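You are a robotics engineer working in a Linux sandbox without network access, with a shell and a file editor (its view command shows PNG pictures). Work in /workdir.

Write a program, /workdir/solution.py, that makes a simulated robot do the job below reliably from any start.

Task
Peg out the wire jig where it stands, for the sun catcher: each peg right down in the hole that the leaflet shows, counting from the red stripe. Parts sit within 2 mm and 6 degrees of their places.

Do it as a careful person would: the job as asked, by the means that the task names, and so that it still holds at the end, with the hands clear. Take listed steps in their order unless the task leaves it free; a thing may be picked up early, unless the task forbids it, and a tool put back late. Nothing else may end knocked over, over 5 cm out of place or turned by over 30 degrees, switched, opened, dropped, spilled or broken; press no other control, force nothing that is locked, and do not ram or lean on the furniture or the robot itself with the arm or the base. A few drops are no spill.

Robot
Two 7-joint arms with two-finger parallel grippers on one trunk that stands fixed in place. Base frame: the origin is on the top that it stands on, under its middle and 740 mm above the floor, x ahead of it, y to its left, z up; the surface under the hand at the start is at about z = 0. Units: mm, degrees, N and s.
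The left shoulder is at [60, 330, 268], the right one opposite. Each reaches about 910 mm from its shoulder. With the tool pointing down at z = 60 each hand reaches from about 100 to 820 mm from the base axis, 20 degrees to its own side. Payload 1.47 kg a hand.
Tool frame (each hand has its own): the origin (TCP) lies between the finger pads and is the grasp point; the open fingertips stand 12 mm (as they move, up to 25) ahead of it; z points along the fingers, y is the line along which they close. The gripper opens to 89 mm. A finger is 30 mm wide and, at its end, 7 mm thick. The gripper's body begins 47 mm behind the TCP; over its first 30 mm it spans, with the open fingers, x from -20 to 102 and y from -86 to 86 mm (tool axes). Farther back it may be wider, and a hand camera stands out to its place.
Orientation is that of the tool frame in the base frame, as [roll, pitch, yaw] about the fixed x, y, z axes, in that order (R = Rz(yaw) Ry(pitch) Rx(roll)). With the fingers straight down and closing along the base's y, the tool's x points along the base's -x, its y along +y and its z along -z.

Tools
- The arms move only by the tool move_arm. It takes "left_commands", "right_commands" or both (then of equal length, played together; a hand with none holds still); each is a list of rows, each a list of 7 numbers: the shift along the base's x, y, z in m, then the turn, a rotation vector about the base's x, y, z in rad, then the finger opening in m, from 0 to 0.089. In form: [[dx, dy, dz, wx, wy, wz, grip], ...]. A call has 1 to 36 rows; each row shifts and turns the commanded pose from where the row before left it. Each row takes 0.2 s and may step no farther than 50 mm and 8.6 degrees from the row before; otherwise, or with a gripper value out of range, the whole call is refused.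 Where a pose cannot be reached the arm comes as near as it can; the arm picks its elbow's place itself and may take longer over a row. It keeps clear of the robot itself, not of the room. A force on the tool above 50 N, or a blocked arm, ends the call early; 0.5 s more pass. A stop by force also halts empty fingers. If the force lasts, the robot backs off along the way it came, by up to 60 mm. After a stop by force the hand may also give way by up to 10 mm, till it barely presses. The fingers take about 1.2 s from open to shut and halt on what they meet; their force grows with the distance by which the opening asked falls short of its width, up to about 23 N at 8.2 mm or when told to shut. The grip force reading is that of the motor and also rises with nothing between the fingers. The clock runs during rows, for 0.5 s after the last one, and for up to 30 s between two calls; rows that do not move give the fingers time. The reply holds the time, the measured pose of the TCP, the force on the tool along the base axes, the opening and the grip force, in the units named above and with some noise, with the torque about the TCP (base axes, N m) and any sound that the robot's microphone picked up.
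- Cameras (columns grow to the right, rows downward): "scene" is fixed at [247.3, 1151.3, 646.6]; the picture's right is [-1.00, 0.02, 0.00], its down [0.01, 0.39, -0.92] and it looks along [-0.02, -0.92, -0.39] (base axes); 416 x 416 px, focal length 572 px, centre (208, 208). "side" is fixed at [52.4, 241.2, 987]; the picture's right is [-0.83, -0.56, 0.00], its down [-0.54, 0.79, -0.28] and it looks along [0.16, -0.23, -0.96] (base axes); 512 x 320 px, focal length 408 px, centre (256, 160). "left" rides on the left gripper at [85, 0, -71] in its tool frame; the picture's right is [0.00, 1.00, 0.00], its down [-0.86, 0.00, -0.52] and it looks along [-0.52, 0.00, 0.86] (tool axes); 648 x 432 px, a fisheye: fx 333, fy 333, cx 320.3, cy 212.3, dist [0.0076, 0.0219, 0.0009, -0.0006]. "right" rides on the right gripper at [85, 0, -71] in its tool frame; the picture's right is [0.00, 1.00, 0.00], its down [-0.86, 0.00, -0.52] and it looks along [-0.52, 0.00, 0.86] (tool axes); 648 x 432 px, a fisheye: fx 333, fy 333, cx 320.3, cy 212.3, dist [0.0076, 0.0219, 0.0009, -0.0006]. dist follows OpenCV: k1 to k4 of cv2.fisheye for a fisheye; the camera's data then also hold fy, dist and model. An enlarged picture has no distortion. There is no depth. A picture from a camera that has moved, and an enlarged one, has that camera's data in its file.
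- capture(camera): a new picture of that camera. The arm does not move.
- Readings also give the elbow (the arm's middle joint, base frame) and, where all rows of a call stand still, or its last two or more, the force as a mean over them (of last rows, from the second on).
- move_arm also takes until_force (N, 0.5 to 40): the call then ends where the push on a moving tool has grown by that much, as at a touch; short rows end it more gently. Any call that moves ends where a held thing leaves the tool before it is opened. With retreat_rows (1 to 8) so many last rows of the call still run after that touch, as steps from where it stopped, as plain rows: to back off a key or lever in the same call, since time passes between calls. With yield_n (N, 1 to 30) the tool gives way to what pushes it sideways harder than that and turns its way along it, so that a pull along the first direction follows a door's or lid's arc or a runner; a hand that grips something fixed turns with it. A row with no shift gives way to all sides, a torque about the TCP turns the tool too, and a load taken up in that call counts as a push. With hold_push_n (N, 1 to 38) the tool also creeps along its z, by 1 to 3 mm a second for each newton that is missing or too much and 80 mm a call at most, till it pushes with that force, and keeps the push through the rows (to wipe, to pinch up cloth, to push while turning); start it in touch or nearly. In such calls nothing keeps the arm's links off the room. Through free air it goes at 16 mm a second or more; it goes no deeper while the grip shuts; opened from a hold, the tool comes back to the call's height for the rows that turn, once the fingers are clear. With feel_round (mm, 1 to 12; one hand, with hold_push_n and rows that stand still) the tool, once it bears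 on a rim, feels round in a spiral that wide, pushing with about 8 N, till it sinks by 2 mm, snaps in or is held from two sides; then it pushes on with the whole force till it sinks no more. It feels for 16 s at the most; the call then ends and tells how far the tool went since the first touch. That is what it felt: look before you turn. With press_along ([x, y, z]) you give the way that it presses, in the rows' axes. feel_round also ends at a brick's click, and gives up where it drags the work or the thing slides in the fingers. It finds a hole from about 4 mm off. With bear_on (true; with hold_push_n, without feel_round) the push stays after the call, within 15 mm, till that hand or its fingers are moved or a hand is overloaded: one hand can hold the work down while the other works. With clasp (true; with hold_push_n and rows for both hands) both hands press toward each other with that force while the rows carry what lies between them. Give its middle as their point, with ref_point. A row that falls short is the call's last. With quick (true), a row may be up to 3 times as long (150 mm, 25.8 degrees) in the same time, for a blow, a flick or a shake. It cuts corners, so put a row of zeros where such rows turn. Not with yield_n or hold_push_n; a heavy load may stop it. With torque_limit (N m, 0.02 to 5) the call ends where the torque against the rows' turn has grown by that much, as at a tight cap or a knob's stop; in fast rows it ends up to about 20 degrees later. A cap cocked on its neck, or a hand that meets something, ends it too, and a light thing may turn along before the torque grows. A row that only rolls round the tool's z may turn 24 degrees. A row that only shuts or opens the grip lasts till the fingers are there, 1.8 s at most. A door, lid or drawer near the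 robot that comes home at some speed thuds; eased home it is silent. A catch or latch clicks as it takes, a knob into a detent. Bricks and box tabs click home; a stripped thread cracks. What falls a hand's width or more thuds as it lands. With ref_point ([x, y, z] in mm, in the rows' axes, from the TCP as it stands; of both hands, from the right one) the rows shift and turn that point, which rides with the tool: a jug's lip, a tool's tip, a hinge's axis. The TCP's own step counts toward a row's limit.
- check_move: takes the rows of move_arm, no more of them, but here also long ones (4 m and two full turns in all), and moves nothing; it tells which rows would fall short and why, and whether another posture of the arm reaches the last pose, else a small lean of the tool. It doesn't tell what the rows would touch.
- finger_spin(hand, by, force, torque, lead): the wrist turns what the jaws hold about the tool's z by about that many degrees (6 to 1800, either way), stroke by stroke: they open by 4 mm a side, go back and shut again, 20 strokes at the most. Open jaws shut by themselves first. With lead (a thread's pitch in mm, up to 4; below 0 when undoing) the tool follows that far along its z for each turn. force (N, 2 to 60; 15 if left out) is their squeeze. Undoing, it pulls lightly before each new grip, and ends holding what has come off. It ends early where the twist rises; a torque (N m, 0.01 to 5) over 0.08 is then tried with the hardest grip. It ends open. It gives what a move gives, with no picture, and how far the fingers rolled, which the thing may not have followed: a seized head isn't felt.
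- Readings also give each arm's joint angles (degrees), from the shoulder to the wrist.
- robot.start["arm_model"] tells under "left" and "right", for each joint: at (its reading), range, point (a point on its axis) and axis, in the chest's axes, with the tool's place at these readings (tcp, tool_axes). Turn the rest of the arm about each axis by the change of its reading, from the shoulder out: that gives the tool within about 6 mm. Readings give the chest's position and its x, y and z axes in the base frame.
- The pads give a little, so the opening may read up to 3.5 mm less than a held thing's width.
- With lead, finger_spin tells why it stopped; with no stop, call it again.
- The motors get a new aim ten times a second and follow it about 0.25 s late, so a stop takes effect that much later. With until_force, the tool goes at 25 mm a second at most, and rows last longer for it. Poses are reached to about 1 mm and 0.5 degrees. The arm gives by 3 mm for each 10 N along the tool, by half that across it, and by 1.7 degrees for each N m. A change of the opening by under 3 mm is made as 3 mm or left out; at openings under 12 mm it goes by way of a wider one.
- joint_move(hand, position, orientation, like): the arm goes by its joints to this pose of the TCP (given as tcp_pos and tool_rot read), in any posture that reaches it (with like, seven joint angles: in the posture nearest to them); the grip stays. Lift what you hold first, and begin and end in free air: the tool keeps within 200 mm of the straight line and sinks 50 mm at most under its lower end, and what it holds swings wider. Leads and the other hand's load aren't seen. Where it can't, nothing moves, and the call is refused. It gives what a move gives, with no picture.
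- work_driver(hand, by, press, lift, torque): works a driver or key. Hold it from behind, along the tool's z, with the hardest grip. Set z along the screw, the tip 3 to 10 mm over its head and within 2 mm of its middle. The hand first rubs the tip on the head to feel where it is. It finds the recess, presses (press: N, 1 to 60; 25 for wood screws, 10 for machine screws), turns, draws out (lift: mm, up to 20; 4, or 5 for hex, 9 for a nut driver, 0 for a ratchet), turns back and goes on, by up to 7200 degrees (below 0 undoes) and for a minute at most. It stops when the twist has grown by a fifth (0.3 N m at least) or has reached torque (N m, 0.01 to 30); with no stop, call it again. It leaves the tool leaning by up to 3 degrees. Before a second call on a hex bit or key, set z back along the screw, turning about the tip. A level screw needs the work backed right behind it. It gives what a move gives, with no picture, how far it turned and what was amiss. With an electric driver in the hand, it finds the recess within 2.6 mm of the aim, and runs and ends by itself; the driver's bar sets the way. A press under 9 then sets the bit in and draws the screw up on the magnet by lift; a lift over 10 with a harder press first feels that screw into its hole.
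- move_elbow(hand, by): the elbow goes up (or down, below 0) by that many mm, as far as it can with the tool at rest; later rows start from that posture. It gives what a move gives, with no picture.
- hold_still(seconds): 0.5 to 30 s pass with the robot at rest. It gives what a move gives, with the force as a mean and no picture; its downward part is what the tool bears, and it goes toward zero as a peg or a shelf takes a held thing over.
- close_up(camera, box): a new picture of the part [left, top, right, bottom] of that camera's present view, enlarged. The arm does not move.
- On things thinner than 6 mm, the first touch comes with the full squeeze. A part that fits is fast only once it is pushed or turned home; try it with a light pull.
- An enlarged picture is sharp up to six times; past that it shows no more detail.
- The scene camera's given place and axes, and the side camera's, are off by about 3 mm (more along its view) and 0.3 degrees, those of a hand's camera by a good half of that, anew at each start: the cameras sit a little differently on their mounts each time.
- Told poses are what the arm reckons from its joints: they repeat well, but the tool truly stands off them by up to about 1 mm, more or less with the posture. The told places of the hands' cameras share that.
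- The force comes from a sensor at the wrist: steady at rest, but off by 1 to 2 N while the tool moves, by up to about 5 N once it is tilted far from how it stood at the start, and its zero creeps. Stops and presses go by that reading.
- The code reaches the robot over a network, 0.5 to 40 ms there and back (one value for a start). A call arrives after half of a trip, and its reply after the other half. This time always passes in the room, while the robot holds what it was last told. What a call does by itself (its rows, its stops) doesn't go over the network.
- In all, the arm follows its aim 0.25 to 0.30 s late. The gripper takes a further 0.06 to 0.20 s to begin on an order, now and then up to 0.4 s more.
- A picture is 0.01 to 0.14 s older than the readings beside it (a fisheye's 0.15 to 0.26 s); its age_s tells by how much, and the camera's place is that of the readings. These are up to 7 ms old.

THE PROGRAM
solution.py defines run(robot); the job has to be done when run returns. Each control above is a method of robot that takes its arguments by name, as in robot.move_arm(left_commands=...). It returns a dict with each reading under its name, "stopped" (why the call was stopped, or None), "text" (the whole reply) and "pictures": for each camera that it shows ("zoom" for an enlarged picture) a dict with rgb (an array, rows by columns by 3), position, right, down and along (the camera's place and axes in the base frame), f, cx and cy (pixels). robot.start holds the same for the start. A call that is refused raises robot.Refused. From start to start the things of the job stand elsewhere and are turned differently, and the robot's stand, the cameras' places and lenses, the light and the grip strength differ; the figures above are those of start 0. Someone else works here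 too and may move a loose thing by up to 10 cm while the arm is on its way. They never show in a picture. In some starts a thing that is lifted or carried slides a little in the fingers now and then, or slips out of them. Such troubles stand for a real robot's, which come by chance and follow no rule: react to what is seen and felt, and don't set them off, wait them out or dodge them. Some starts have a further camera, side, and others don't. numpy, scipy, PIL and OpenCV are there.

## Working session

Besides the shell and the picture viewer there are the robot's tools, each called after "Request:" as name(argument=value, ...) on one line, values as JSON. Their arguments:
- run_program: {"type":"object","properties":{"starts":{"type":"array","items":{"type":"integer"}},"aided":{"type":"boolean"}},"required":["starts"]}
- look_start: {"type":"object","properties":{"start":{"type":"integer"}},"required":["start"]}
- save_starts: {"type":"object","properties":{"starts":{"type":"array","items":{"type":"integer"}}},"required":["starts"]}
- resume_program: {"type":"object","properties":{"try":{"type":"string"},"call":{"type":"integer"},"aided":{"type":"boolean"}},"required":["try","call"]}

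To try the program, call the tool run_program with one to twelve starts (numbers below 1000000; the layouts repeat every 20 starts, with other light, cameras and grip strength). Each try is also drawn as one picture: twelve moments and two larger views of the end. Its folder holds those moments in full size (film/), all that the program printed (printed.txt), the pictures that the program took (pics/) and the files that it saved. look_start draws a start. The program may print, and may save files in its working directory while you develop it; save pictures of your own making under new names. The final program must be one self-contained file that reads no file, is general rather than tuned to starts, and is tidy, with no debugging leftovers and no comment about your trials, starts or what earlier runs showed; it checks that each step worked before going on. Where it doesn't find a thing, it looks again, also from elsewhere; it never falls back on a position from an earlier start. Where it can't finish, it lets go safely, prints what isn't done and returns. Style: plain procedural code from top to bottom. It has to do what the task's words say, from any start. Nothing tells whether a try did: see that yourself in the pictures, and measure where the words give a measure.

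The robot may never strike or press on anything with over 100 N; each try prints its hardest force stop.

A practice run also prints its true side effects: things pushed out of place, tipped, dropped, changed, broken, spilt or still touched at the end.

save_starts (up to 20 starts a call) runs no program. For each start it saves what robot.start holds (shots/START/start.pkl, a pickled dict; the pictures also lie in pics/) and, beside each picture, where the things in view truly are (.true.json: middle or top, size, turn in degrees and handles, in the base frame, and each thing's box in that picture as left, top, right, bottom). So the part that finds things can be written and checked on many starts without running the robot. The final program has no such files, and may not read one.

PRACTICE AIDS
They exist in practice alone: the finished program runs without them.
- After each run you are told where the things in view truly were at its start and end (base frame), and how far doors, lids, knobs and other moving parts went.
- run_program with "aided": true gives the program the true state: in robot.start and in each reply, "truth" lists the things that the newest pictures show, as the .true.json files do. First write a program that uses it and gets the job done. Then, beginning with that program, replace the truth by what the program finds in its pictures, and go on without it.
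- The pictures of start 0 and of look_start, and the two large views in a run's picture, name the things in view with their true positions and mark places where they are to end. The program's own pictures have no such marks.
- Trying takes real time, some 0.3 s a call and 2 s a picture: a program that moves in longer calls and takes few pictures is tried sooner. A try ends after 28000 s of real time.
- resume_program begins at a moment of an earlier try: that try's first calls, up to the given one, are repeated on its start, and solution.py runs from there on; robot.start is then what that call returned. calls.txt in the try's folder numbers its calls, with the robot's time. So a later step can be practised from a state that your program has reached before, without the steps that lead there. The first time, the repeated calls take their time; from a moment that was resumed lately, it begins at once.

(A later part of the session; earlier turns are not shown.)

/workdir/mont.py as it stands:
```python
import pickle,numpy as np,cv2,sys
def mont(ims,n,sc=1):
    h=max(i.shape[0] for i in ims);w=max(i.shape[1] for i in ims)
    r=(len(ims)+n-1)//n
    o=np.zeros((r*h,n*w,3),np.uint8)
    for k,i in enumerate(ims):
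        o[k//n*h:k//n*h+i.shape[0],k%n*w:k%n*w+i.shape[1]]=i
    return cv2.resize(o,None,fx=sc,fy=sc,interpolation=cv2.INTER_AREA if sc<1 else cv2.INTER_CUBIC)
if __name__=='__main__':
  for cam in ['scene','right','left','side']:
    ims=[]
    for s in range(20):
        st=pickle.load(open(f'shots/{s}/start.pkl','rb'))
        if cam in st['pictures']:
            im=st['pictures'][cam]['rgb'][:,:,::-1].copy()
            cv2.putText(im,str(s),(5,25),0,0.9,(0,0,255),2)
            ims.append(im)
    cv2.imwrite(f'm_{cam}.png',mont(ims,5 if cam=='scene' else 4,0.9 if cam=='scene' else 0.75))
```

View /workdir/v.png

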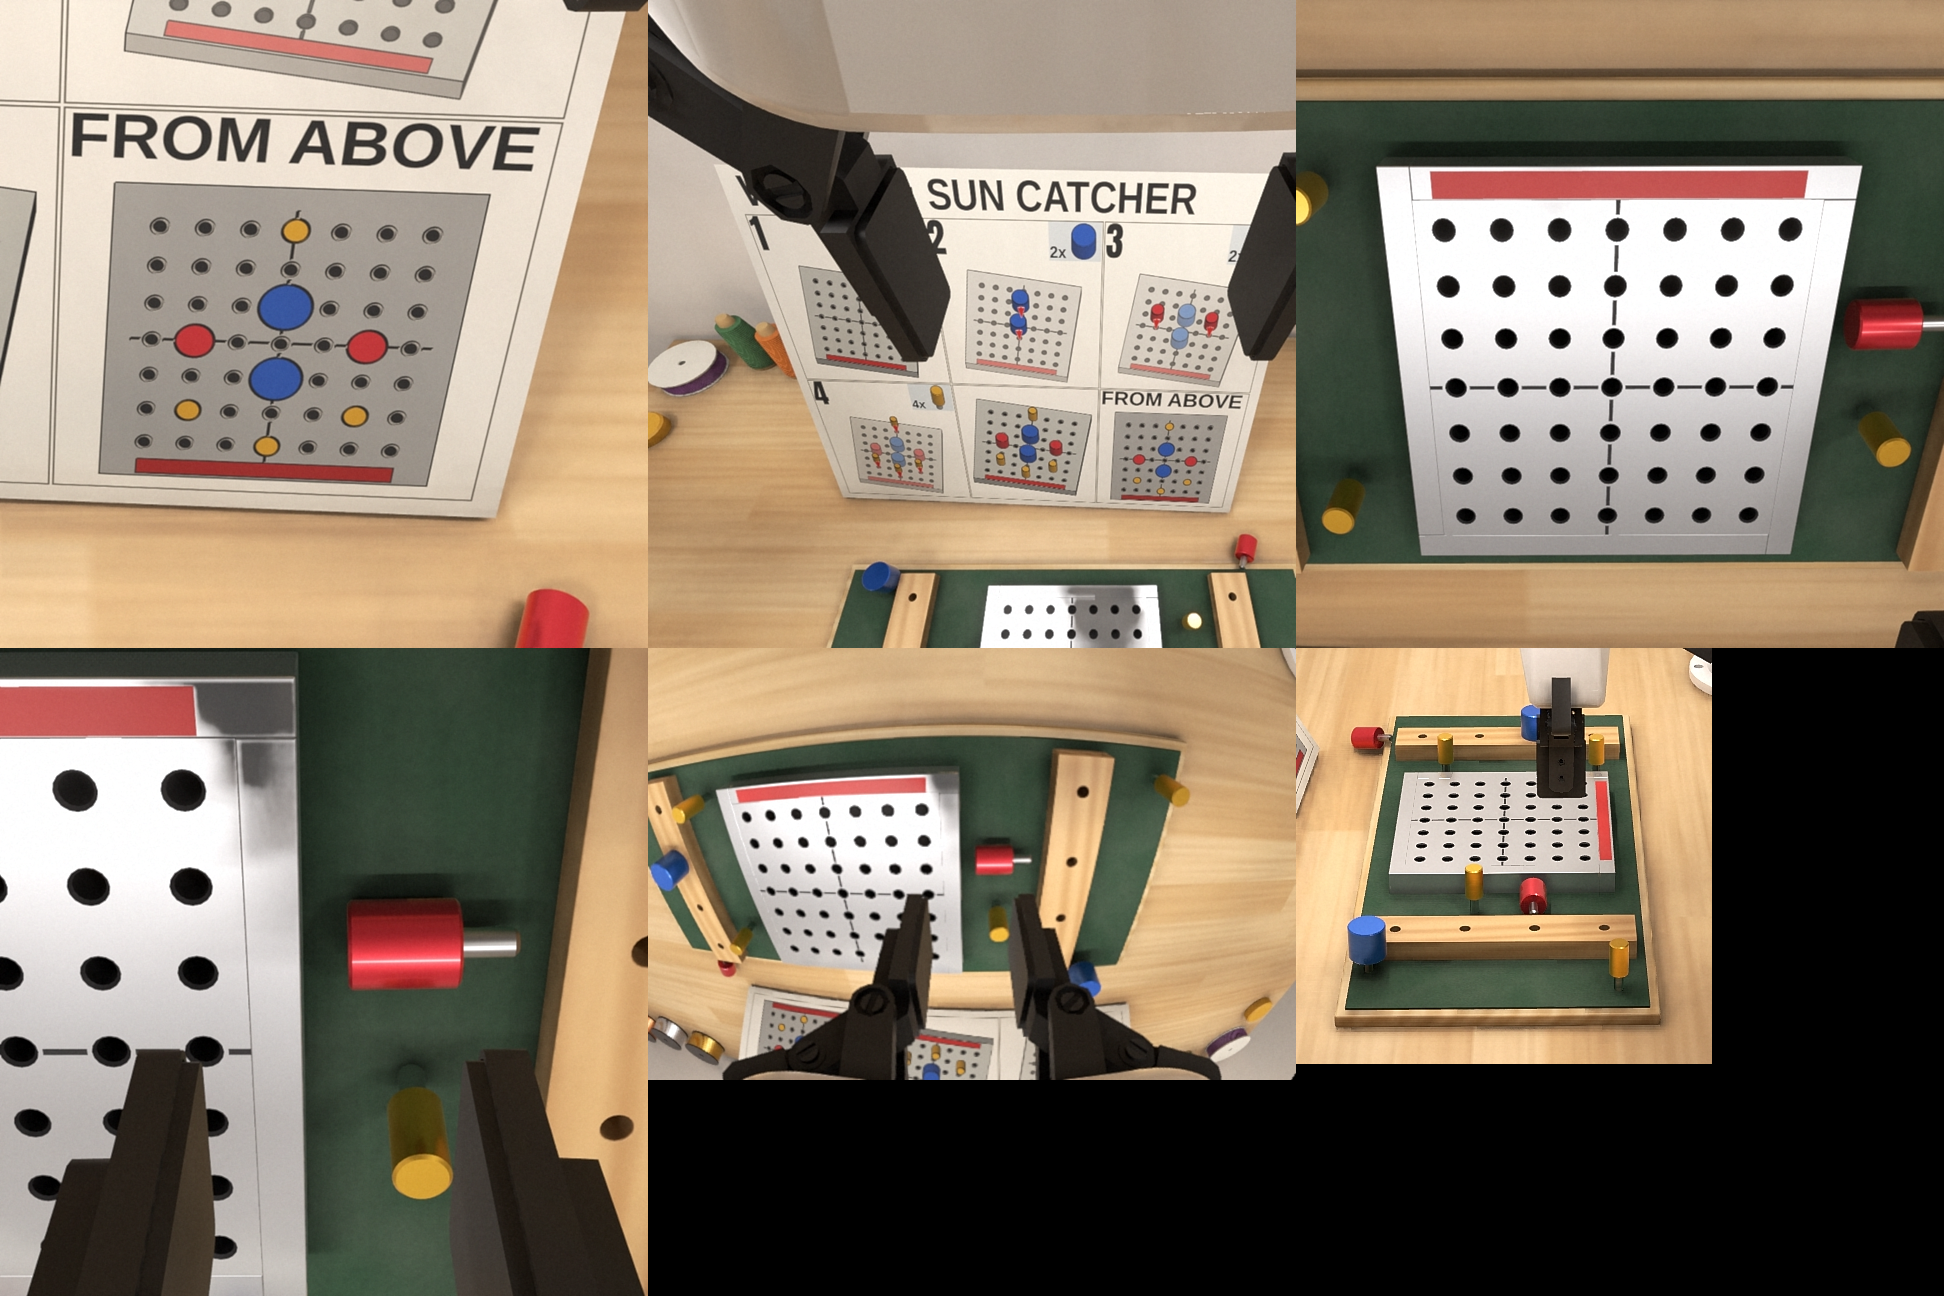

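```bash
cd /workdir; cat > meas.py <<'E'
import cv2,json,numpy as np
p='runs/002_start0/pics/'
im=cv2.imread(p+'004_zoom.png');c=json.load(open(p+'004_zoom.json'))
def bp(u,v,z,c=c):
    d=np.array(c['right'])*(u-c['cx'])/c['f']+np.array(c['down'])*(v-c['cy'])/c['f']+np.array(c['along'])
    o=np.array(c['position']);return o+d*(z-o[2])/d[2]
g=cv2.cvtColor(im,cv2.COLOR_BGR2GRAY)
m=(g<100).astype(np.uint8);m=cv2.morphologyEx(m,cv2.MORPH_OPEN,np.ones((7,7),np.uint8))
n,l,st,ce=cv2.connectedComponentsWithStats(m)
P=np.array([list(bp(*ce[i],27)[:2])+[np.linalg.norm(bp(st[i,0],ce[i,1],27)-bp(st[i,0]+st[i,2],ce[i,1],27))] for i in range(n) if 150<st[i,4]<700])
P=P[np.lexsort((P[:,1],np.round((P[:,0]-280)/18)))]
np.set_printoptions(precision=2,suppress=True,linewidth=200)
print(len(P));print(P[:,0].reshape(7,7));print(P[:,1].reshape(7,7));print(P[:,2].mean())
for u,v in [(82,166),(566,166),(125,554),(495,554),(135,171),(512,171),(137,198),(509,198)]: print(bp(u,v,27))
E
python3 meas.py
python3 - <<'E'
import pickle,cv2,json,numpy as np,glob
from mont import mont
ims=[]
for s in range(20):
    st=pickle.load(open(f'shots/{s}/start.pkl','rb'));c=st['pictures']['right']
    t=[t for t in json.load(open(f'shots/{s}/pics/000_right.true.json'))['things'] if 'leaflet' in t['name']][0]
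    y=np.radians(t['yaw']);ex=np.array([np.cos(y),np.sin(y),0]);ey=np.array([-np.sin(y),np.cos(y),0])
    o=np.array([*t['centre'][:2],0])-96.5*ey
    a=np.radians(27);up=ey*np.sin(a)+np.array([0,0,np.cos(a)])
    U,V=np.meshgrid(np.arange(40,230,0.7),np.arange(160,-20,-0.7))
    X=o+U[...,None]*ex+V[...,None]*up-c['position']
    x,yy,z=X@c['right'],X@c['down'],X@c['along'];r=np.hypot(x,yy);th=np.arctan2(r,z);k=c['dist']
    td=th*(1+k[0]*th**2+k[1]*th**4+k[2]*th**6+k[3]*th**8)
    ims.append(cv2.remap(c['rgb'][:,:,::-1],(c['cx']+c['f']*td*x/r).astype('f4'),(c['cy']+c['fy']*td*yy/r).astype('f4'),cv2.INTER_CUBIC))
    print(s,c['f'],c['cx'],c['cy'],end=' | ')
cv2.imwrite('v.png',mont(ims,7))
E
```

```text
49
[[221.92 221.85 221.79 221.71 221.62 221.54 221.49]
 [241.11 240.97 240.83 240.78 240.72 240.66 240.57]
 [260.16 260.01 259.95 259.88 259.82 259.74 259.59]
 [279.3  279.13 279.07 278.99 278.86 278.75 278.7 ]
 [298.38 298.3  298.11 298.07 297.84 297.82 297.71]
 [317.38 317.29 317.26 317.13 317.01 316.79 316.72]
 [336.54 336.35 336.16 336.1  335.97 335.93 335.85]]
[[-71.05 -51.88 -32.8  -13.63   5.42  24.56  43.52]
 [-70.94 -51.86 -32.76 -13.62   5.48  24.52  43.63]
 [-70.98 -51.81 -32.66 -13.6    5.48  24.57  43.64]
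 [-70.9  -51.75 -32.62 -13.61   5.52  24.59  43.7 ]
 [-70.86 -51.68 -32.6  -13.44   5.59  24.63  43.68]
 [-70.75 -51.64 -32.57 -13.41   5.57  24.74  43.66]
 [-70.73 -51.62 -32.56 -13.34   5.67  24.76  43.79]]
7.124303417793117
[201.95 -90.33  27.  ]
[201.69  63.51  27.  ]
[355.92 -90.52  27.  ]
[355.64  64.18  27.  ]
[203.44 -73.61  27.  ]
[203.23  46.6   27.  ]
[211.77 -73.66  27.  ]
[211.56  46.97  27.  ]
0 333.0 320.3 212.3 | 1 333.0 320.3 212.3 | 2 333.0 320.3 212.3 | 3 333.0 320.3 212.3 | 4 333.0 320.3 212.3 | 5 333.0 320.3 212.3 | 6 333.0 320.3 212.3 | 7 333.0 320.3 212.3 | 8 333.0 320.3 212.3 | 9 333.0 320.3 212.3 | 10 333.0 320.3 212.3 | 11 333.0 320.3 212.3 | 12 333.0 320.3 212.3 | 13 333.0 320.3 212.3 | 14 333.0 320.3 212.3 | 15 333.0 320.3 212.3 | 16 333.0 320.3 212.3 | 17 333.0 320.3 212.3 | 18 333.0 320.3 212.3 | 19 333.0 320.3 212.3 | 
```

View /workdir/v.png

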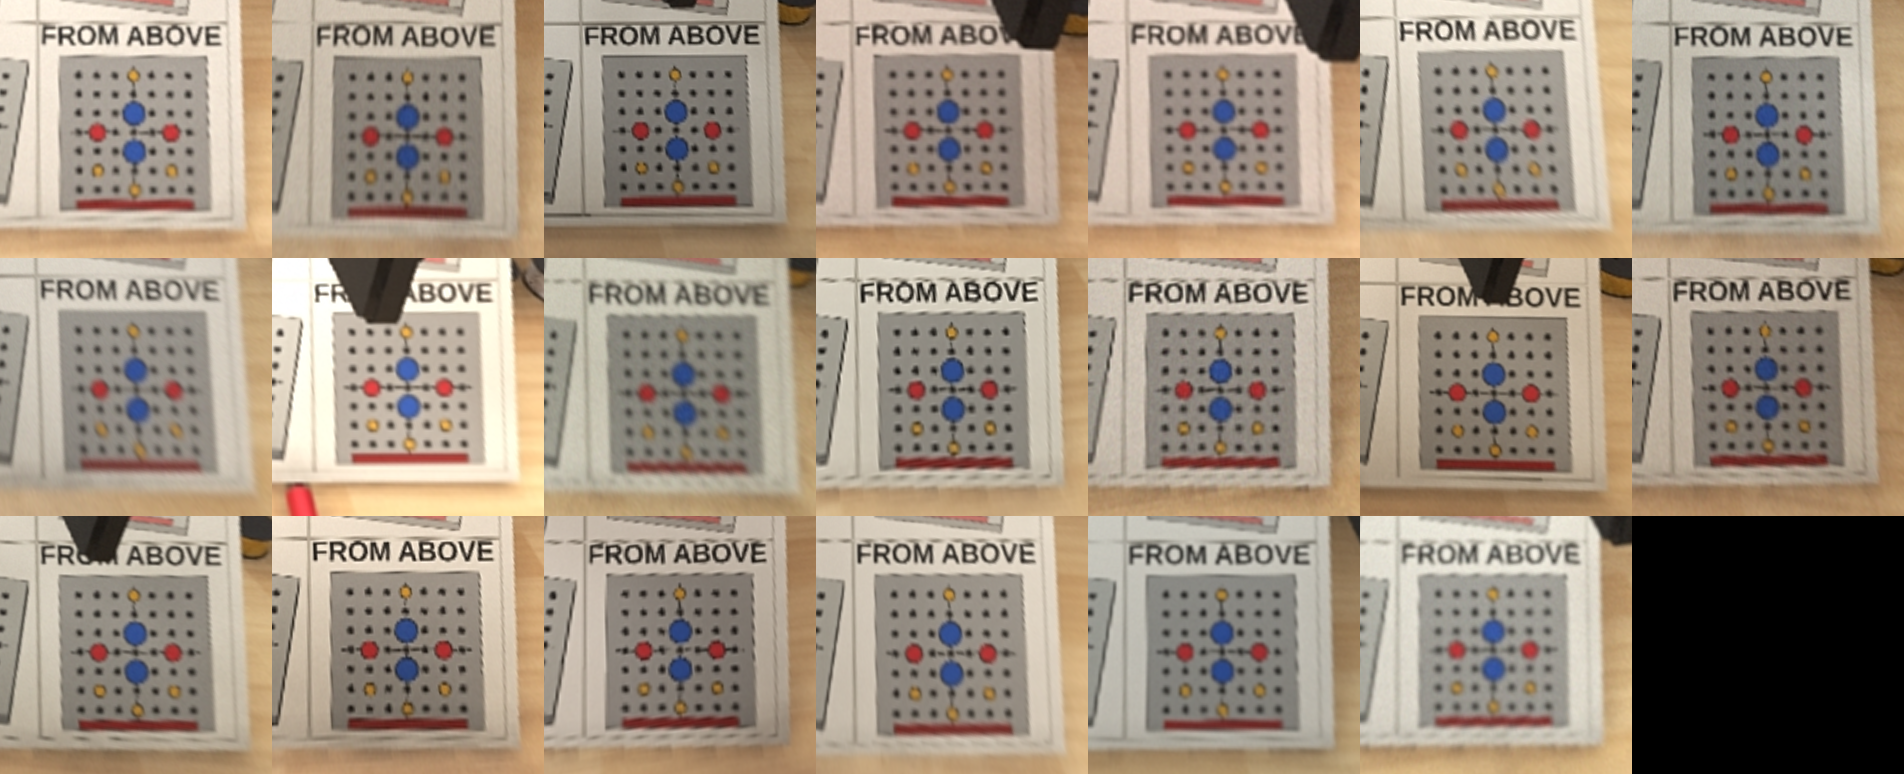

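```bash
cd /workdir; mkdir -p dev; cat > dev/base0.py <<'E'
import numpy as np, cv2, pickle
from scipy.spatial.transform import Rotation as Rot
np.set_printoptions(precision=2,suppress=True,linewidth=200)
S={}
def keep(r):
    S.update({k:v for k,v in r.items() if k!='pictures'}); return r
def pose(h):
    return np.array(S[h+'_tcp_pos'],float), Rot.from_euler('xyz',S[h+'_tool_rot'],degrees=True).as_matrix()
def frame(z,x):
    z=np.array(z,float);z/=np.linalg.norm(z);x=np.array(x,float);x-=z*(x@z);x/=np.linalg.norm(x)
    return np.column_stack([x,np.cross(z,x),z])
def down(az):
    a=np.radians(az);return frame([0,0,-1],[np.cos(a),np.sin(a),0])
G={'left':89,'right':89}
def rows_to(h,way,step=30,turn=8):
    p,R=pose(h);rows=[]
    for q,Q in way:
        q=p if q is None else np.array(q,float);Q=R if Q is None else Q
        w=Rot.from_matrix(Q@R.T).as_rotvec();d=q-p
        n=int(max(1,np.ceil(np.linalg.norm(d)/step),np.ceil(np.degrees(np.linalg.norm(w))/turn)))
        rows+=[list(d/n/1000)+list(w/n)+[G[h]/1000]]*n;p,R=q,Q
    return rows
def go(robot,h,way,grip=None,step=30,turn=8,still=0,**kw):
    if grip is not None:G[h]=grip
    rows=rows_to(h,way,step,turn)+[[0]*6+[G[h]/1000]]*still
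    for i in range(0,len(rows),36):
        r=keep(robot.move_arm(**{h+'_commands':rows[i:i+36]},**kw))
        if r['stopped']: print('STOP',r['stopped']);break
    return r
def rep(h,tag=''):
    print(tag,h,S[h+'_tcp_pos'],S[h+'_tool_rot'],S[h+'_joint angles'],'F',S[h+'_force'],'w',S[h+'_gripper_width'],S[h+'_gripper_force'])
def chk(robot,h,way):
    t=robot.check_move(**{h+'_commands':rows_to(h,way,200,45)})['text'];print('   chk',h,t);return t
E
cat dev/base0.py > solution.py; cat >> solution.py <<'E'
def run(robot):
    keep(robot.start)
    go(robot,'right',[([260,-200,300],down(90))],grip=30);rep('right')
    go(robot,'left',[([260,200,300],down(-90))],grip=30);rep('left')
    L=frame([0,-1,0],[0,0,1]);Rr=frame([0,1,0],[0,0,1])
    chk(robot,'left',[([260,100,230],L)])
    go(robot,'left',[([260,100,230],L)]);rep('left')
    chk(robot,'right',[([260,-100,230],Rr)])
    go(robot,'right',[([260,-100,230],Rr)]);rep('right')
    go(robot,'right',[([260,-30,230],Rr)],grip=18);rep('right')
    for y in (60,40,30,22): chk(robot,'left',[([260,y,230],L)])
    go(robot,'left',[([260,23,230],L)],step=10,still=3);rep('left')
    robot.capture(camera='left');robot.capture(camera='scene');robot.capture(camera='side')
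    go(robot,'left',[([260,100,230],L)]);rep('left')
    go(robot,'right',[([260,-60,250],down(90))]);rep('right')
    go(robot,'right',[([260,0,250],down(90))]);rep('right')
    for y in (80,60,50,42): chk(robot,'left',[([260,y,230],L)])
    L2=frame([0,-1,0],[-1,0,0]);L3=frame([0,-1,0],[1,0,0])
    for y in (80,60,50,42): chk(robot,'left',[(None,L2),([260,y,230],L2)])
    for y in (80,60,50,42): chk(robot,'left',[(None,L3),([260,y,230],L3)])
    go(robot,'left',[([260,160,230],L)]);rep('left')
    go(robot,'right',[(None,down(0)),(None,down(-90))]);rep('right')
    for y in (80,60,50,42): chk(robot,'left',[([260,y,230],L)])
    go(robot,'left',[([260,43,230],L)],step=10,still=3);rep('left')
    robot.capture(camera='left');robot.capture(camera='scene');robot.capture(camera='side')
E
```

```text
(no output)
```

Request:
run_program(starts=[4], aided=true)

```text
start 4: the program ran to its end; ended at 33 s after 40 calls; force stops 0; side effects: none; picture: runs/003_start4/film.png
truly, at the start (base frame, mm): large blue peg middle [398.0, 130.0, 30.0], turned -90.0 degrees; large blue peg middle [308.0, -160.0, 30.0], turned -90.0 degrees; medium red peg middle [307.0, 99.0, 28.0], turned 147.0 degrees; medium red peg middle [426.0, -232.0, 28.0], turned -49.0 degrees; small gold peg middle [270.0, 101.0, 28.0], turned 81.0 degrees; small gold peg middle [362.0, 95.0, 28.0], turned -28.0 degrees; small gold peg middle [263.0, -160.0, 30.0], turned -90.0 degrees; small gold peg middle [353.0, -160.0, 30.0], turned -90.0 degrees; jig leaflet middle [594.0, -81.0, 133.0], turned -87.0 degrees; wire jig middle [330.0, -15.0, 19.0], turned -90.0 degrees; green project board middle [330.0, -15.0, 13.0], turned -90.0 degrees
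truly, at the end (base frame, mm): large blue peg middle [398.0, 130.0, 30.0], turned -90.0 degrees; large blue peg middle [308.0, -160.0, 30.0], turned -90.0 degrees; medium red peg middle [307.0, 99.0, 28.0], turned 147.0 degrees; medium red peg middle [426.0, -232.0, 28.0], turned -49.0 degrees; small gold peg middle [270.0, 101.0, 28.0], turned 81.0 degrees; small gold peg middle [362.0, 95.0, 28.0], turned -28.0 degrees; small gold peg middle [263.0, -160.0, 30.0], turned -90.0 degrees; small gold peg middle [353.0, -160.0, 30.0], turned -90.0 degrees; wire jig middle [330.0, -15.0, 19.0], turned -90.0 degrees; green project board middle [330.0, -15.0, 13.0], turned -90.0 degrees; jig leaflet middle [594.0, -81.0, 133.0], turned -87.0 degrees
, 92.7, -151.2] F [-0.2, -0.4, 0.1] w 29.7 0.0
   chk right every row is in reach
 right [259.7, -99.5, 229.2] [-52.9, -89.9, -37.2] [-6.0, -23.8, 0.3, 174.8, 85.2, 92.9, -151.0] F [2.5, -1.0, 3.4] w 30.1 0.0
 right [260.0, -29.5, 230.6] [-51.8, -89.9, -38.1] [6.4, -22.4, 11.7, 173.1, 107.2, 85.7, -151.0] F [2.8, -1.0, 3.2] w 17.8 0.1
   chk left every row is in reach
   chk left every row is in reach
   chk left every row is in reach
   chk left every row is in reach
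 left [259.8, 22.7, 229.9] [-121.8, -90.0, -148.2] [8.2, -21.9, 12.1, 172.8, 109.3, 84.6, -151.4] F [-0.1, -0.2, 0.0] w 29.7 0.0
 left [260.3, 100.4, 230.0] [-101.9, -90.0, -168.1] [-4.9, -24.0, -1.1, 174.7, 84.7, 92.5, -150.7] F [-0.1, -0.5, 0.1] w 29.7 0.0
 right [260.3, -59.6, 249.7] [-179.9, 0.2, 89.9] [-8.7, -44.7, 48.7, 136.6, 32.5, 78.8, -66.8] F [-0.1, 0.2, -0.1] w 17.8 0.1
 right [259.4, 0.1, 250.4] [-179.9, 0.3, 89.9] [-14.3, -39.1, 59.2, 128.2, 33.6, 77.2, -60.2] F [0.3, -0.2, -0.2] w 17.8 0.1
   chk left every row is in reach
   chk left every row is in reach
   chk left every row is in reach
   chk left every row is in reach
   chk left left hand would fall short: row 1, 2, 3, 4 (row 1: the arm would meet the robot's body; short by 0.0 mm and 5.0 degrees; another posture of the arm reaches the last pose)
   chk left left hand would fall short: row 1, 2, 3, 4 (row 1: the arm would meet the robot's body; short by 0.0 mm and 5.0 degrees; another posture of the arm reaches the last pose)
   chk left left hand would fall short: row 1, 2, 3, 4 (row 1: the arm would meet the robot's body; short by 0.0 mm and 5.0 degrees; another posture of the arm reaches the last pose)
   chk left left hand would fall short: row 1, 2, 3, 4 (row 1: the arm would meet the robot's body; short by 0.0 mm and 5.0 degrees; another posture of the arm reaches the last pose)
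   chk left every row is in reach
   chk left every row is in reach
   chk left every row is in reach
   chk left every row is in reach
 left [259.9, 160.6, 229.3] [-80.9, -90.0, 170.9] [-14.3, -20.0, -11.0, 171.4, 66.6, 98.3, -152.4] F [0.0, -0.6, 0.2] w 29.7 0.0
 right [259.1, 0.0, 250.4] [-179.8, 0.1, -90.1] [-33.1, -65.3, 61.4, 125.6, 53.4, 96.1, 102.9] F [0.3, 0.0, 0.2] w 17.8 0.0
   chk left every row is in reach
   chk left every row is in reach
   chk left every row is in reach
   chk left every row is in reach
 left [260.0, 42.4, 229.5] [64.5, -90.0, 25.4] [6.1, -23.0, 8.0, 173.9, 103.3, 86.2, -151.1] F [-0.3, -0.2, 0.2] w 29.7 0.1
```

```bash
cd /workdir; cat > show.py <<'E'
import cv2,sys,glob
from mont import mont
# usage: show.py cols scale files...
ims=[]
for f in sys.argv[3:]:
    i=cv2.imread(f);cv2.putText(i,f.split('/')[-1][:-4],(5,20),0,0.7,(255,0,255),2);ims.append(i)
cv2.imwrite('v.png',mont(ims,int(sys.argv[1]),float(sys.argv[2])))
E
ls runs/003_start4/pics/*.png; python3 show.py 3 0.9 $(ls runs/003_start4/pics/*.png | grep -v 000_)
```

```text
runs/003_start4/pics/000_left.png
runs/003_start4/pics/000_right.png
runs/003_start4/pics/000_scene.png
runs/003_start4/pics/000_side.png
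runs/003_start4/pics/015_left.png
runs/003_start4/pics/016_scene.png
runs/003_start4/pics/017_side.png
runs/003_start4/pics/042_left.png
runs/003_start4/pics/043_scene.png
runs/003_start4/pics/044_side.png
```

View /workdir/v.png

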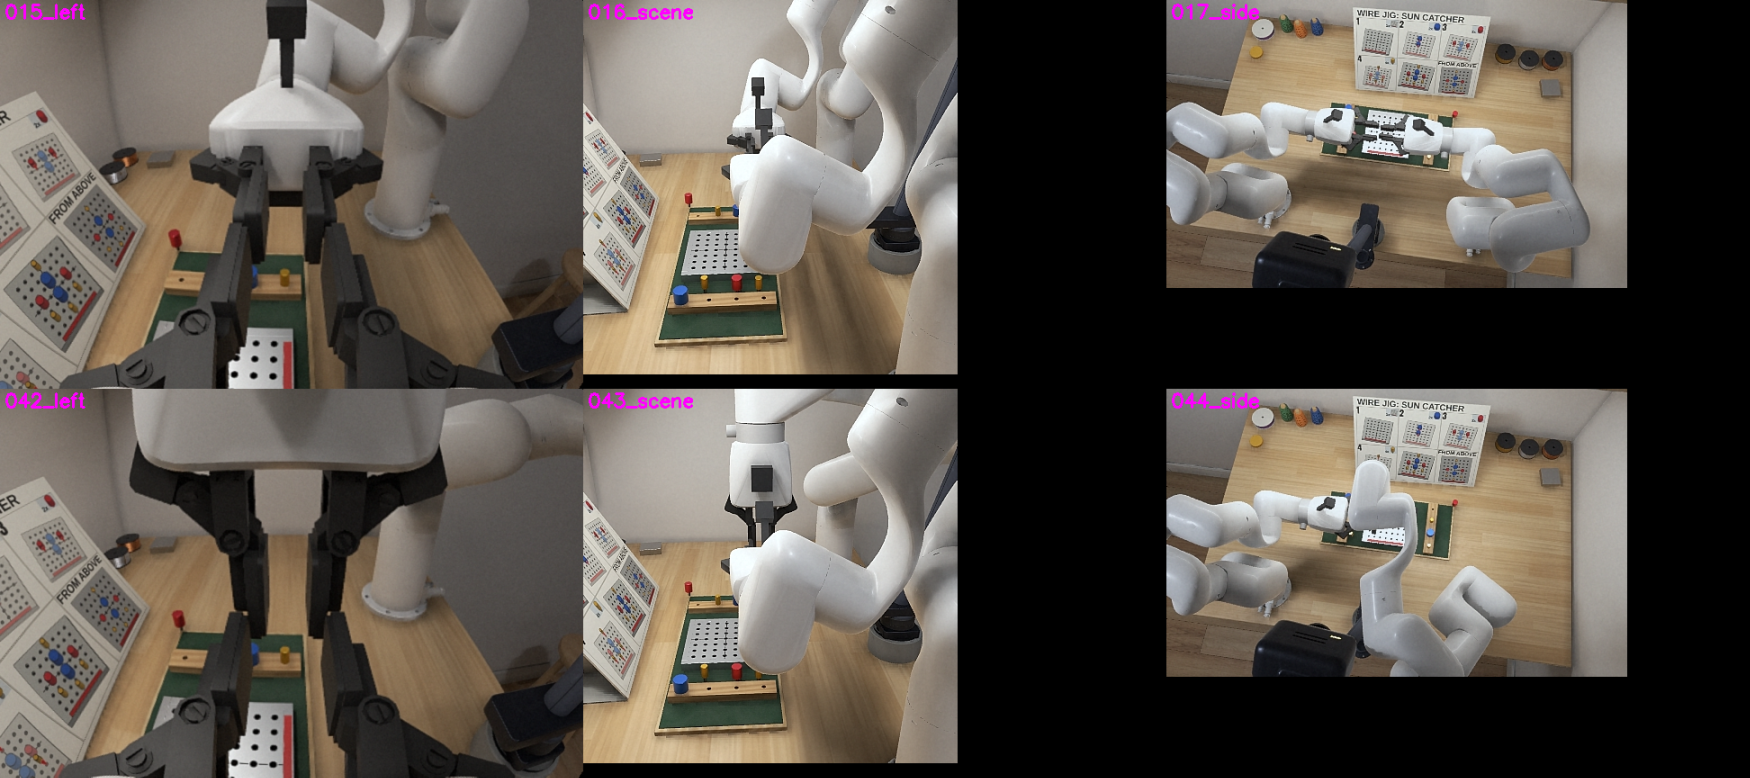

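```bash
cd /workdir; cat dev/base0.py > solution.py; cat >> solution.py <<'E'
PAT={'blue':[(2,3),(4,3)],'red':[(3,1),(3,5)],'gold':[(0,3),(1,1),(1,5),(6,3)]}
def zoom(robot,h,P,half=45):
    p,R=pose(h);o=p+R@[85,0,-71];C=R@np.array([[0,1,0],[-.8555,0,-.518],[-.518,0,.8555]]).T
    x=C.T@(np.array(P)-o);r=np.hypot(x[0],x[1]);th=np.arctan2(r,x[2]);u=np.array([320.3,212.3])+333*th*x[:2]/max(r,1e-9);k=333*half/np.linalg.norm(x)
    return robot.close_up(camera=h,box=[int(max(0,u[0]-k)),int(max(0,u[1]-k)),int(min(648,u[0]+k)),int(min(432,u[1]+k))])
def run(robot):
    keep(robot.start)
    T=robot.start['truth'];J=np.array([t for t in T if t['name']=='wire jig'][0]['centre'],float)
    park={'left':[250,330,250],'right':[250,-330,250]}
    for h in park: go(robot,h,[([250,pose(h)[0][1],300],None)],grip=40)
    for h in park: go(robot,h,[(park[h],down(180-(40 if h=='right' else -40)))],grip=40);rep(h)
    offs=iter([(0,0),(0,0),(0.7,0),(0,1.2),(1.7,0),(0,-2.5),(0,0),(-3,0)])
    cur=None
    for col in PAT:
        for t,(i,j) in zip([t for t in T if col+' peg' in t['name']],PAT[col]):
            c=np.array(t['centre'],float);d=t['size'][0];h='left' if c[1]>J[1] else 'right'
            if cur and cur!=h: go(robot,cur,[(park[cur],None)])
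            cur=h
            top=c[2]+17
            go(robot,h,[([c[0],c[1],top+60],down(180))],grip=d+14,still=2)
            r=zoom(robot,h,c)
            tt=min([u for u in r['truth'] if u['name']==t['name']],key=lambda u:np.linalg.norm(u['centre']-c));print('\n',t['name'],c,tt['centre'],tt['tilt'])
            c=np.array(tt['centre'],float)
            go(robot,h,[([c[0],c[1],top+60],down(180))],still=1)
            go(robot,h,[([c[0],c[1],top+9],down(180))],step=10,still=2);rep(h,'down')
            zoom(robot,h,c,30)
            go(robot,h,[],grip=0,still=1);rep(h,'shut')
            go(robot,h,[([c[0],c[1],top+55],down(180))],step=5,still=0);rep(h,'up')
            o=next(offs);H=J[:2]+[19*(i-3),19*(j-3)]+np.array(o)
            go(robot,h,[([*H,top+55],down(180)),([*H,49+9+12+4],down(180))],step=20,still=2)
            go(robot,h,[([*H,49+9+12+4],down(180))],still=2);rep(h,'over')
            zoom(robot,h,[*H,40],30)
            r=go(robot,h,[([*H,49+9-3],down(180))],step=1.5,until_force=6);rep(h,f'in {o}')
            if S[h+'_tcp_pos'][2]>60:
                r=keep(robot.move_arm(**{h+'_commands':[[0]*7]*4},hold_push_n=10,feel_round=5));print(r['text'].split('\nt:')[0][:300],r['stopped'],[ (k,v) for k,v in r.items() if not k.startswith(('left_','right_','chest','text','truth','pictures'))]);rep(h,'felt')
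            go(robot,h,[],grip=d+6,still=3)
            p=pose(h)[0];go(robot,h,[([p[0],p[1],110],down(180))],step=10)
            r=zoom(robot,h,[*H,40],40)
            print([ (u['centre'],u['tilt']) for u in r['truth'] if u['name']==t['name'] and np.linalg.norm(u['centre'][:2]-H)<15])
    go(robot,cur,[(park[cur],None)])
E
```

```text
(no output)
```

Request:
run_program(starts=[4], aided=true)

```text
start 4: the program ran to its end; ended at 198 s after 125 calls; force stops 0; side effects: pressed on wallx- with the arm or base; picture: runs/004_start4/film.png
truly, at the start (base frame, mm): large blue peg middle [398.0, 130.0, 30.0], turned -90.0 degrees; large blue peg middle [308.0, -160.0, 30.0], turned -90.0 degrees; medium red peg middle [307.0, 99.0, 28.0], turned 147.0 degrees; medium red peg middle [426.0, -232.0, 28.0], turned -49.0 degrees; small gold peg middle [270.0, 101.0, 28.0], turned 81.0 degrees; small gold peg middle [362.0, 95.0, 28.0], turned -28.0 degrees; small gold peg middle [263.0, -160.0, 30.0], turned -90.0 degrees; small gold peg middle [353.0, -160.0, 30.0], turned -90.0 degrees; jig leaflet middle [594.0, -81.0, 133.0], turned -87.0 degrees; wire jig middle [330.0, -15.0, 19.0], turned -90.0 degrees; green project board middle [330.0, -15.0, 13.0], turned -90.0 degrees
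truly, at the end (base frame, mm): large blue peg middle [311.0, -15.0, 32.0], turned -89.0 degrees; large blue peg middle [349.0, -15.0, 32.0], turned -90.0 degrees; medium red peg middle [330.0, -53.0, 32.0], turned 147.0 degrees; medium red peg middle [330.0, 23.0, 32.0], turned -50.0 degrees; small gold peg middle [273.0, -15.0, 32.0], turned 81.0 degrees; small gold peg middle [292.0, -53.0, 32.0], turned -30.0 degrees; small gold peg middle [292.0, 23.0, 32.0], turned -91.0 degrees; small gold peg middle [387.0, -15.0, 32.0], turned -89.0 degrees; wire jig middle [330.0, -15.0, 19.0], turned -90.0 degrees; green project board middle [330.0, -16.0, 13.0], turned -90.0 degrees; jig leaflet middle [594.0, -81.0, 133.0], turned -87.0 degrees
, -131.9] F [0.3, -0.3, -0.2] w 11.9 28.1
STOP stopped in row 13 (right hand): the force on the tool changed by as much as was asked; the commanded pose now lies on the row's line, as far along as the tool got
in (0, 0) right [292.8, 23.5, 59.1] [179.9, 0.0, 179.6] [102.6, 12.1, -45.1, 138.1, 15.5, 34.2, -134.4] F [0.1, -0.4, 0.3] w 11.9 27.8
[([292.0, 23.0, 32.0], 0)]

 small gold peg [ 353. -160.   30.] [353.0, -160.0, 30.0] 0
down right [352.7, -159.8, 56.1] [-180.0, -0.1, 179.6] [93.7, -10.6, -66.6, 154.9, -19.1, 30.9, -135.5] F [0.2, -0.3, -0.1] w 25.5 0.1
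shut right [352.7, -159.8, 56.1] [-180.0, -0.1, 179.6] [93.7, -10.6, -66.6, 154.9, -19.1, 30.9, -135.5] F [0.2, -0.1, 0.1] w 11.9 28.3
up right [353.3, -160.0, 102.5] [-180.0, -0.1, 180.0] [84.7, -22.0, -56.6, 152.4, -26.9, 43.4, -129.7] F [0.2, -0.4, -0.3] w 11.9 27.5
over right [384.0, -14.3, 73.9] [-180.0, -0.1, -179.9] [97.0, 18.2, -53.0, 130.9, 22.8, 40.2, -152.5] F [0.2, -0.3, -0.1] w 11.9 28.4
STOP stopped in row 6 (right hand): the force on the tool changed by as much as was asked; the commanded pose now lies on the row's line, as far along as the tool got
in (-3, 0) right [384.5, -14.2, 70.4] [-180.0, -0.1, -179.9] [96.2, 18.8, -52.1, 130.9, 23.4, 39.8, -152.9] F [0.0, -0.5, 0.4] w 11.9 27.6
t: 190.9
left_tcp_pos: [250.0, 330.4, 249.9]
left_tool_rot: [179.8, 0.0, -180.0]
left_force: [-0.1, -0.1, -0.3]
left_mean force: [-0.01, -0.11, -0.32]
left_moment: [0.02, -0.02, 0.0]
left_gripper_width: 17.5
left_gripper_force: 0.1
left_joint angles: [38.0, -69.1, -23.4, 156.1, -21.9, 91.3, -151.3]
 stopped in row 4 (right hand): it sank and bears again, or is held from two sides; the commanded pose is now the measured one [('stopped', 'stopped in row 4 (right hand): it sank and bears again, or is held from two sides; the commanded pose is now the measured one'), ('t', 190.9), ("right joints allow a turn about the tool's z of", [280.0, -30.0]), ('the right tool went since the first touch', [2.0, -0.5, -12.5]), ('hardest press of base, trunk or arm so far', '222 N'), ('stops so far', 1), ('stopped in row 4 (right hand)', 'it sank and bears again, or is held from two sides; the commanded pose is now the measured one')]
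felt right [386.6, -14.7, 57.9] [179.7, 0.9, -179.9] [93.7, 20.0, -49.2, 131.6, 24.9, 36.8, -153.9] F [0.6, -0.4, 1.0] w 11.9 28.4
[([387.0, -15.0, 32.0], 0)]
STOP stopped in row 11 (right hand): the arm was blocked (forearm on something outside); the commanded pose is now the measured one
```

```bash
cd /workdir; grep -v '^left_\|^shut\|^up' runs/004_start4/printed.txt | cut -c1-190 | sed 's/STOP stopped in row \([0-9]*\).*as much as was asked.*/STOP force \1/'
```

```text
 left [249.7, 330.5, 250.4] [-179.9, 0.1, -139.8] [23.9, -65.1, -15.5, 157.0, -14.1, 87.3, -121.9] F [-0.2, 0.0, -0.3] w 39.5 0.1
 right [249.8, -329.9, 249.6] [180.0, 0.0, 140.0] [34.4, -67.9, -21.6, 156.4, -19.9, 90.0, -114.1] F [-0.1, 0.0, 0.1] w 39.5 0.0

 large blue peg [398. 130.  30.] [398.0, 130.0, 30.0] 0
down left [397.7, 130.4, 56.1] [179.8, 0.1, 180.0] [50.2, 4.4, -19.3, 144.9, 2.4, 31.1, -151.0] F [0.0, 0.0, -0.1] w 39.5 0.0
over left [311.1, -15.2, 74.0] [179.7, -0.4, -179.9] [59.3, 7.1, -5.4, 136.8, 1.4, 36.6, -127.0] F [-0.2, 0.1, -0.6] w 24.1 27.6
STOP force 13
in (0, 0) left [311.2, -15.2, 58.4] [-179.8, 0.1, -179.9] [59.0, 9.1, -5.0, 137.8, 1.6, 32.9, -127.2] F [-0.5, 0.0, 0.2] w 24.1 27.8
[([311.0, -15.0, 32.0], 0)]

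 large blue peg [ 308. -160.   30.] [308.0, -160.0, 30.0] 0
down right [308.6, -159.7, 56.3] [179.7, 0.2, -179.7] [66.2, -14.1, -35.4, 162.7, -16.3, 29.5, -134.4] F [0.2, 0.0, -0.1] w 39.5 0.1
over right [348.9, -14.8, 74.1] [-179.7, 0.2, -179.7] [74.1, 7.8, -26.3, 137.0, 5.2, 36.2, -136.5] F [0.3, 0.0, -0.5] w 24.1 27.9
STOP force 13
in (0, 0) right [349.7, -14.7, 58.8] [179.8, 0.1, -179.9] [72.9, 10.2, -25.1, 137.4, 8.0, 33.4, -138.5] F [0.9, 0.4, 0.7] w 24.1 28.0
[([349.0, -15.0, 32.0], 0)]

 medium red peg [307.  99.  28.] [307.0, 99.0, 28.0] 0
down left [307.2, 99.2, 53.8] [180.0, 0.0, 179.6] [58.1, -4.5, -15.5, 155.7, -2.5, 28.6, -135.5] F [-0.2, -0.1, -0.3] w 32.9 0.0
over left [330.6, -53.1, 73.9] [-179.9, 0.1, 179.7] [61.5, 13.5, -6.7, 128.2, 2.6, 38.3, -127.4] F [0.0, 0.0, -0.5] w 17.5 27.7
STOP force 13
in (0.7, 0) left [330.0, -53.3, 58.4] [-179.9, 0.0, -179.8] [61.1, 15.6, -6.3, 128.5, 2.9, 36.0, -127.1] F [-0.4, 0.0, -0.1] w 17.5 27.6
[([330.0, -53.0, 32.0], 0)]

 medium red peg [ 426. -232.   28.] [426.0, -232.0, 28.0] 0
down right [426.5, -233.0, 53.7] [179.6, -0.1, -179.9] [80.9, 6.0, -64.9, 147.4, 11.5, 30.5, -173.9] F [0.3, -0.3, -0.2] w 32.9 0.1
over right [330.2, 24.3, 74.2] [-179.9, 0.0, 180.0] [96.2, 13.6, -43.4, 132.8, 15.0, 38.3, -138.3] F [0.3, -0.1, -0.3] w 17.8 28.4
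STOP force 13
in (0, 1.2) right [330.0, 24.1, 58.1] [-179.9, 0.0, 180.0] [94.3, 16.1, -41.2, 133.1, 17.9, 36.1, -140.3] F [0.4, -0.4, 0.3] w 17.8 27.7
[([330.0, 23.0, 32.0], 0)]
STOP stopped in row 11 (right hand): the arm was blocked (forearm on something outside); the commanded pose is now the measured one

 small gold peg [270. 101.  28.] [270.0, 101.0, 28.0] 0
down left [270.2, 101.0, 53.4] [179.8, -0.1, 179.8] [59.4, -9.3, -12.8, 160.8, -4.5, 28.5, -129.5] F [-0.2, 0.4, -0.1] w 26.2 0.0
over left [274.6, -16.0, 74.7] [179.9, 0.0, 179.8] [63.6, 3.7, -5.4, 141.2, 0.5, 35.3, -122.4] F [-0.2, 0.2, -0.2] w 11.9 27.5
STOP force 8
in (1.7, 0) left [273.8, -15.5, 68.0] [179.9, -0.1, 179.8] [63.5, 4.6, -5.2, 141.5, 0.7, 34.1, -122.4] F [-0.6, 0.0, -0.1] w 11.9 27.7
t: 121.8
felt left [273.8, -15.0, 57.2] [-179.7, -0.5, -179.6] [62.9, 6.1, -4.7, 142.0, 2.0, 32.0, -123.2] F [-0.6, -0.2, 0.3] w 11.9 27.5
[([273.0, -15.0, 32.0], 0)]

 small gold peg [362.  95.  28.] [362.0, 95.0, 28.0] 0
down left [362.1, 94.9, 53.6] [179.9, 0.0, 179.9] [51.7, 3.2, -13.6, 146.8, 1.3, 30.2, -143.1] F [0.0, 0.1, -0.3] w 25.5 0.0
over left [292.5, -55.7, 74.1] [179.9, 0.0, 179.9] [64.2, 10.6, -5.2, 132.1, 1.5, 37.4, -122.2] F [-0.1, 0.0, -0.6] w 11.9 28.0
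STOP force 6
in (0, -2.5) left [292.2, -55.1, 69.0] [179.9, 0.0, 179.9] [64.0, 11.2, -5.0, 132.4, 1.5, 36.6, -122.2] F [-0.2, 0.5, -0.3] w 11.9 27.9
t: 143.7
felt left [291.8, -52.9, 57.3] [-179.2, 0.3, 179.9] [63.3, 12.0, -4.4, 134.0, 2.0, 33.2, -122.8] F [0.2, 0.2, 0.8] w 11.9 28.0
[([292.0, -53.0, 32.0], 0)]

 small gold peg [ 263. -160.   30.] [263.0, -160.0, 30.0] 0
down right [263.3, -160.4, 56.8] [-179.9, 0.0, -179.9] [80.0, -26.4, -48.7, 167.9, -35.2, 35.6, -115.8] F [0.1, -0.3, -0.1] w 26.2 0.0
over right [291.3, 23.3, 73.7] [179.9, 0.0, -179.9] [104.5, 9.2, -47.3, 138.1, 11.6, 36.2, -131.9] F [0.3, -0.3, -0.2] w 11.9 28.1
STOP force 13
in (0, 0) right [292.8, 23.5, 59.1] [179.9, 0.0, 179.6] [102.6, 12.1, -45.1, 138.1, 15.5, 34.2, -134.4] F [0.1, -0.4, 0.3] w 11.9 27.8
[([292.0, 23.0, 32.0], 0)]

 small gold peg [ 353. -160.   30.] [353.0, -160.0, 30.0] 0
down right [352.7, -159.8, 56.1] [-180.0, -0.1, 179.6] [93.7, -10.6, -66.6, 154.9, -19.1, 30.9, -135.5] F [0.2, -0.3, -0.1] w 25.5 0.1
over right [384.0, -14.3, 73.9] [-180.0, -0.1, -179.9] [97.0, 18.2, -53.0, 130.9, 22.8, 40.2, -152.5] F [0.2, -0.3, -0.1] w 11.9 28.4
STOP force 6
in (-3, 0) right [384.5, -14.2, 70.4] [-180.0, -0.1, -179.9] [96.2, 18.8, -52.1, 130.9, 23.4, 39.8, -152.9] F [0.0, -0.5, 0.4] w 11.9 27.6
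t: 190.9
 stopped in row 4 (right hand): it sank and bears again, or is held from two sides; the commanded pose is now the measured one [('stopped', 'stopped in row 4 (right hand): it sank and bears 
felt right [386.6, -14.7, 57.9] [179.7, 0.9, -179.9] [93.7, 20.0, -49.2, 131.6, 24.9, 36.8, -153.9] F [0.6, -0.4, 1.0] w 11.9 28.4
[([387.0, -15.0, 32.0], 0)]
STOP stopped in row 11 (right hand): the arm was blocked (forearm on something outside); the commanded pose is now the measured one
```

View /workdir/runs/004_start4/film.png

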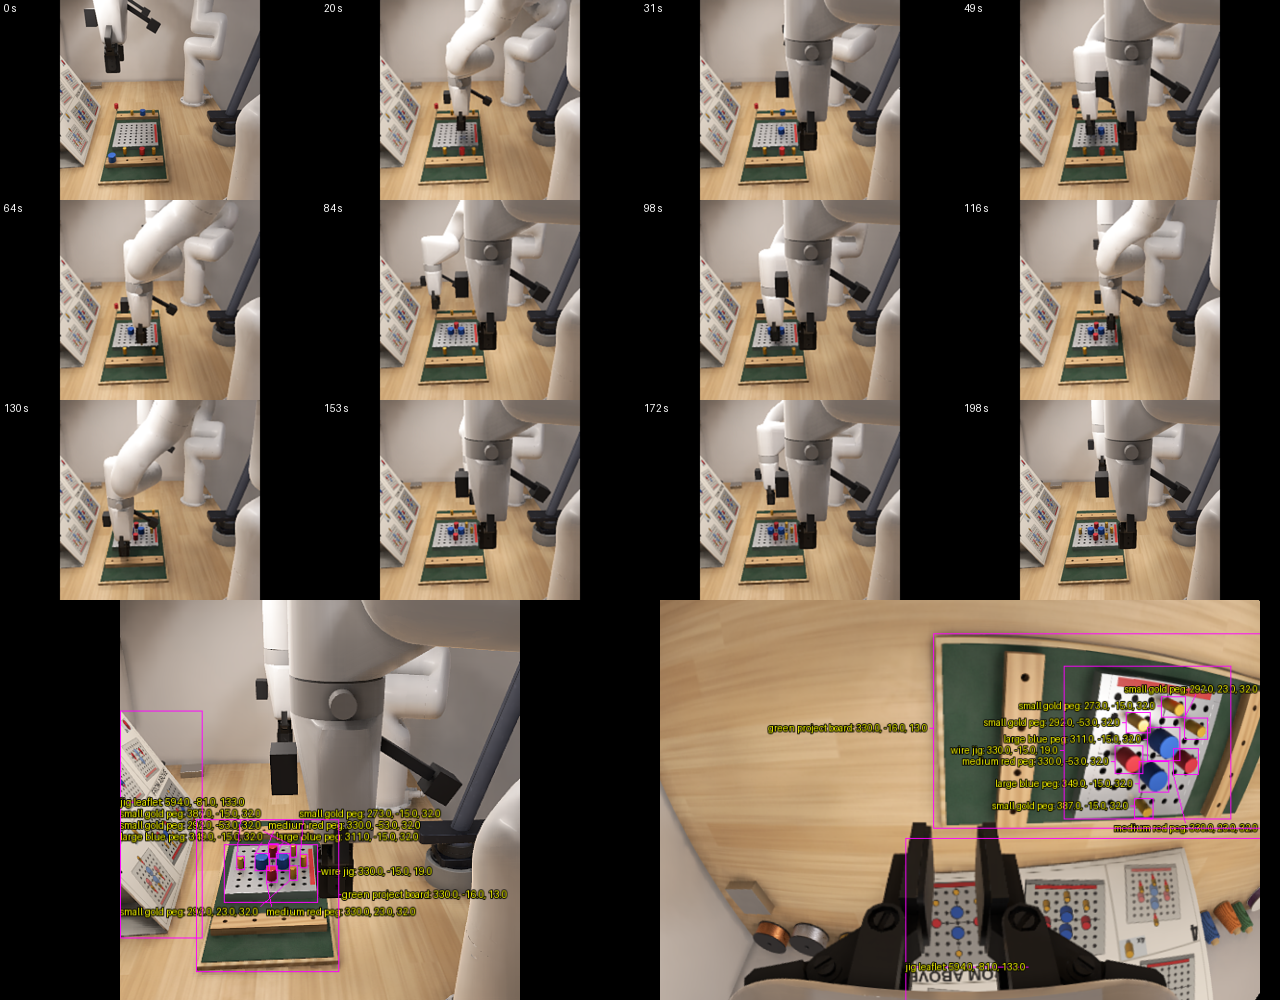

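```bash
cd /workdir; cat > ortho.py <<'E'
import pickle,cv2,json,numpy as np
from mont import mont
def proj(c,X):
    X=X-c['position'];x,y,z=X@c['right'],X@c['down'],X@c['along']
    if 'dist' in c:
        r=np.hypot(x,y);th=np.arctan2(r,z);k=c['dist'];td=th*(1+k[0]*th**2+k[1]*th**4+k[2]*th**6+k[3]*th**8)
        return c['cx']+c['f']*td*x/r,c['cy']+c['fy']*td*y/r
    return c['cx']+c['f']*x/z,c['cy']+c['f']*y/z
ims=[]
for s,cam in [(4,'side'),(5,'scene'),(14,'right'),(17,'side')]:
    st=pickle.load(open(f'shots/{s}/start.pkl','rb'));c=st['pictures'][cam]
    Y,X=np.meshgrid(np.arange(800,-900,-2.),np.arange(900,-200,-2.))
    u,v=proj(c,np.dstack([X,Y,0*X]))
    im=cv2.remap(c['rgb'][:,:,::-1],u.astype('f4'),v.astype('f4'),cv2.INTER_CUBIC)
    for y in range(-800,800,100): cv2.line(im,((800-y)//2,0),((800-y)//2,550),(0,255,0),1);cv2.putText(im,str(y),((800-y)//2,12),0,0.4,(255,0,0),1)
    for x in range(-100,900,100): cv2.line(im,(0,(900-x)//2),(850,(900-x)//2),(0,255,0),1);cv2.putText(im,str(x),(0,(900-x)//2),0,0.4,(255,0,0),1)
    ims.append(im)
cv2.imwrite('v.png',mont(ims,2))
E
python3 ortho.py
```

```text
(no output)
```

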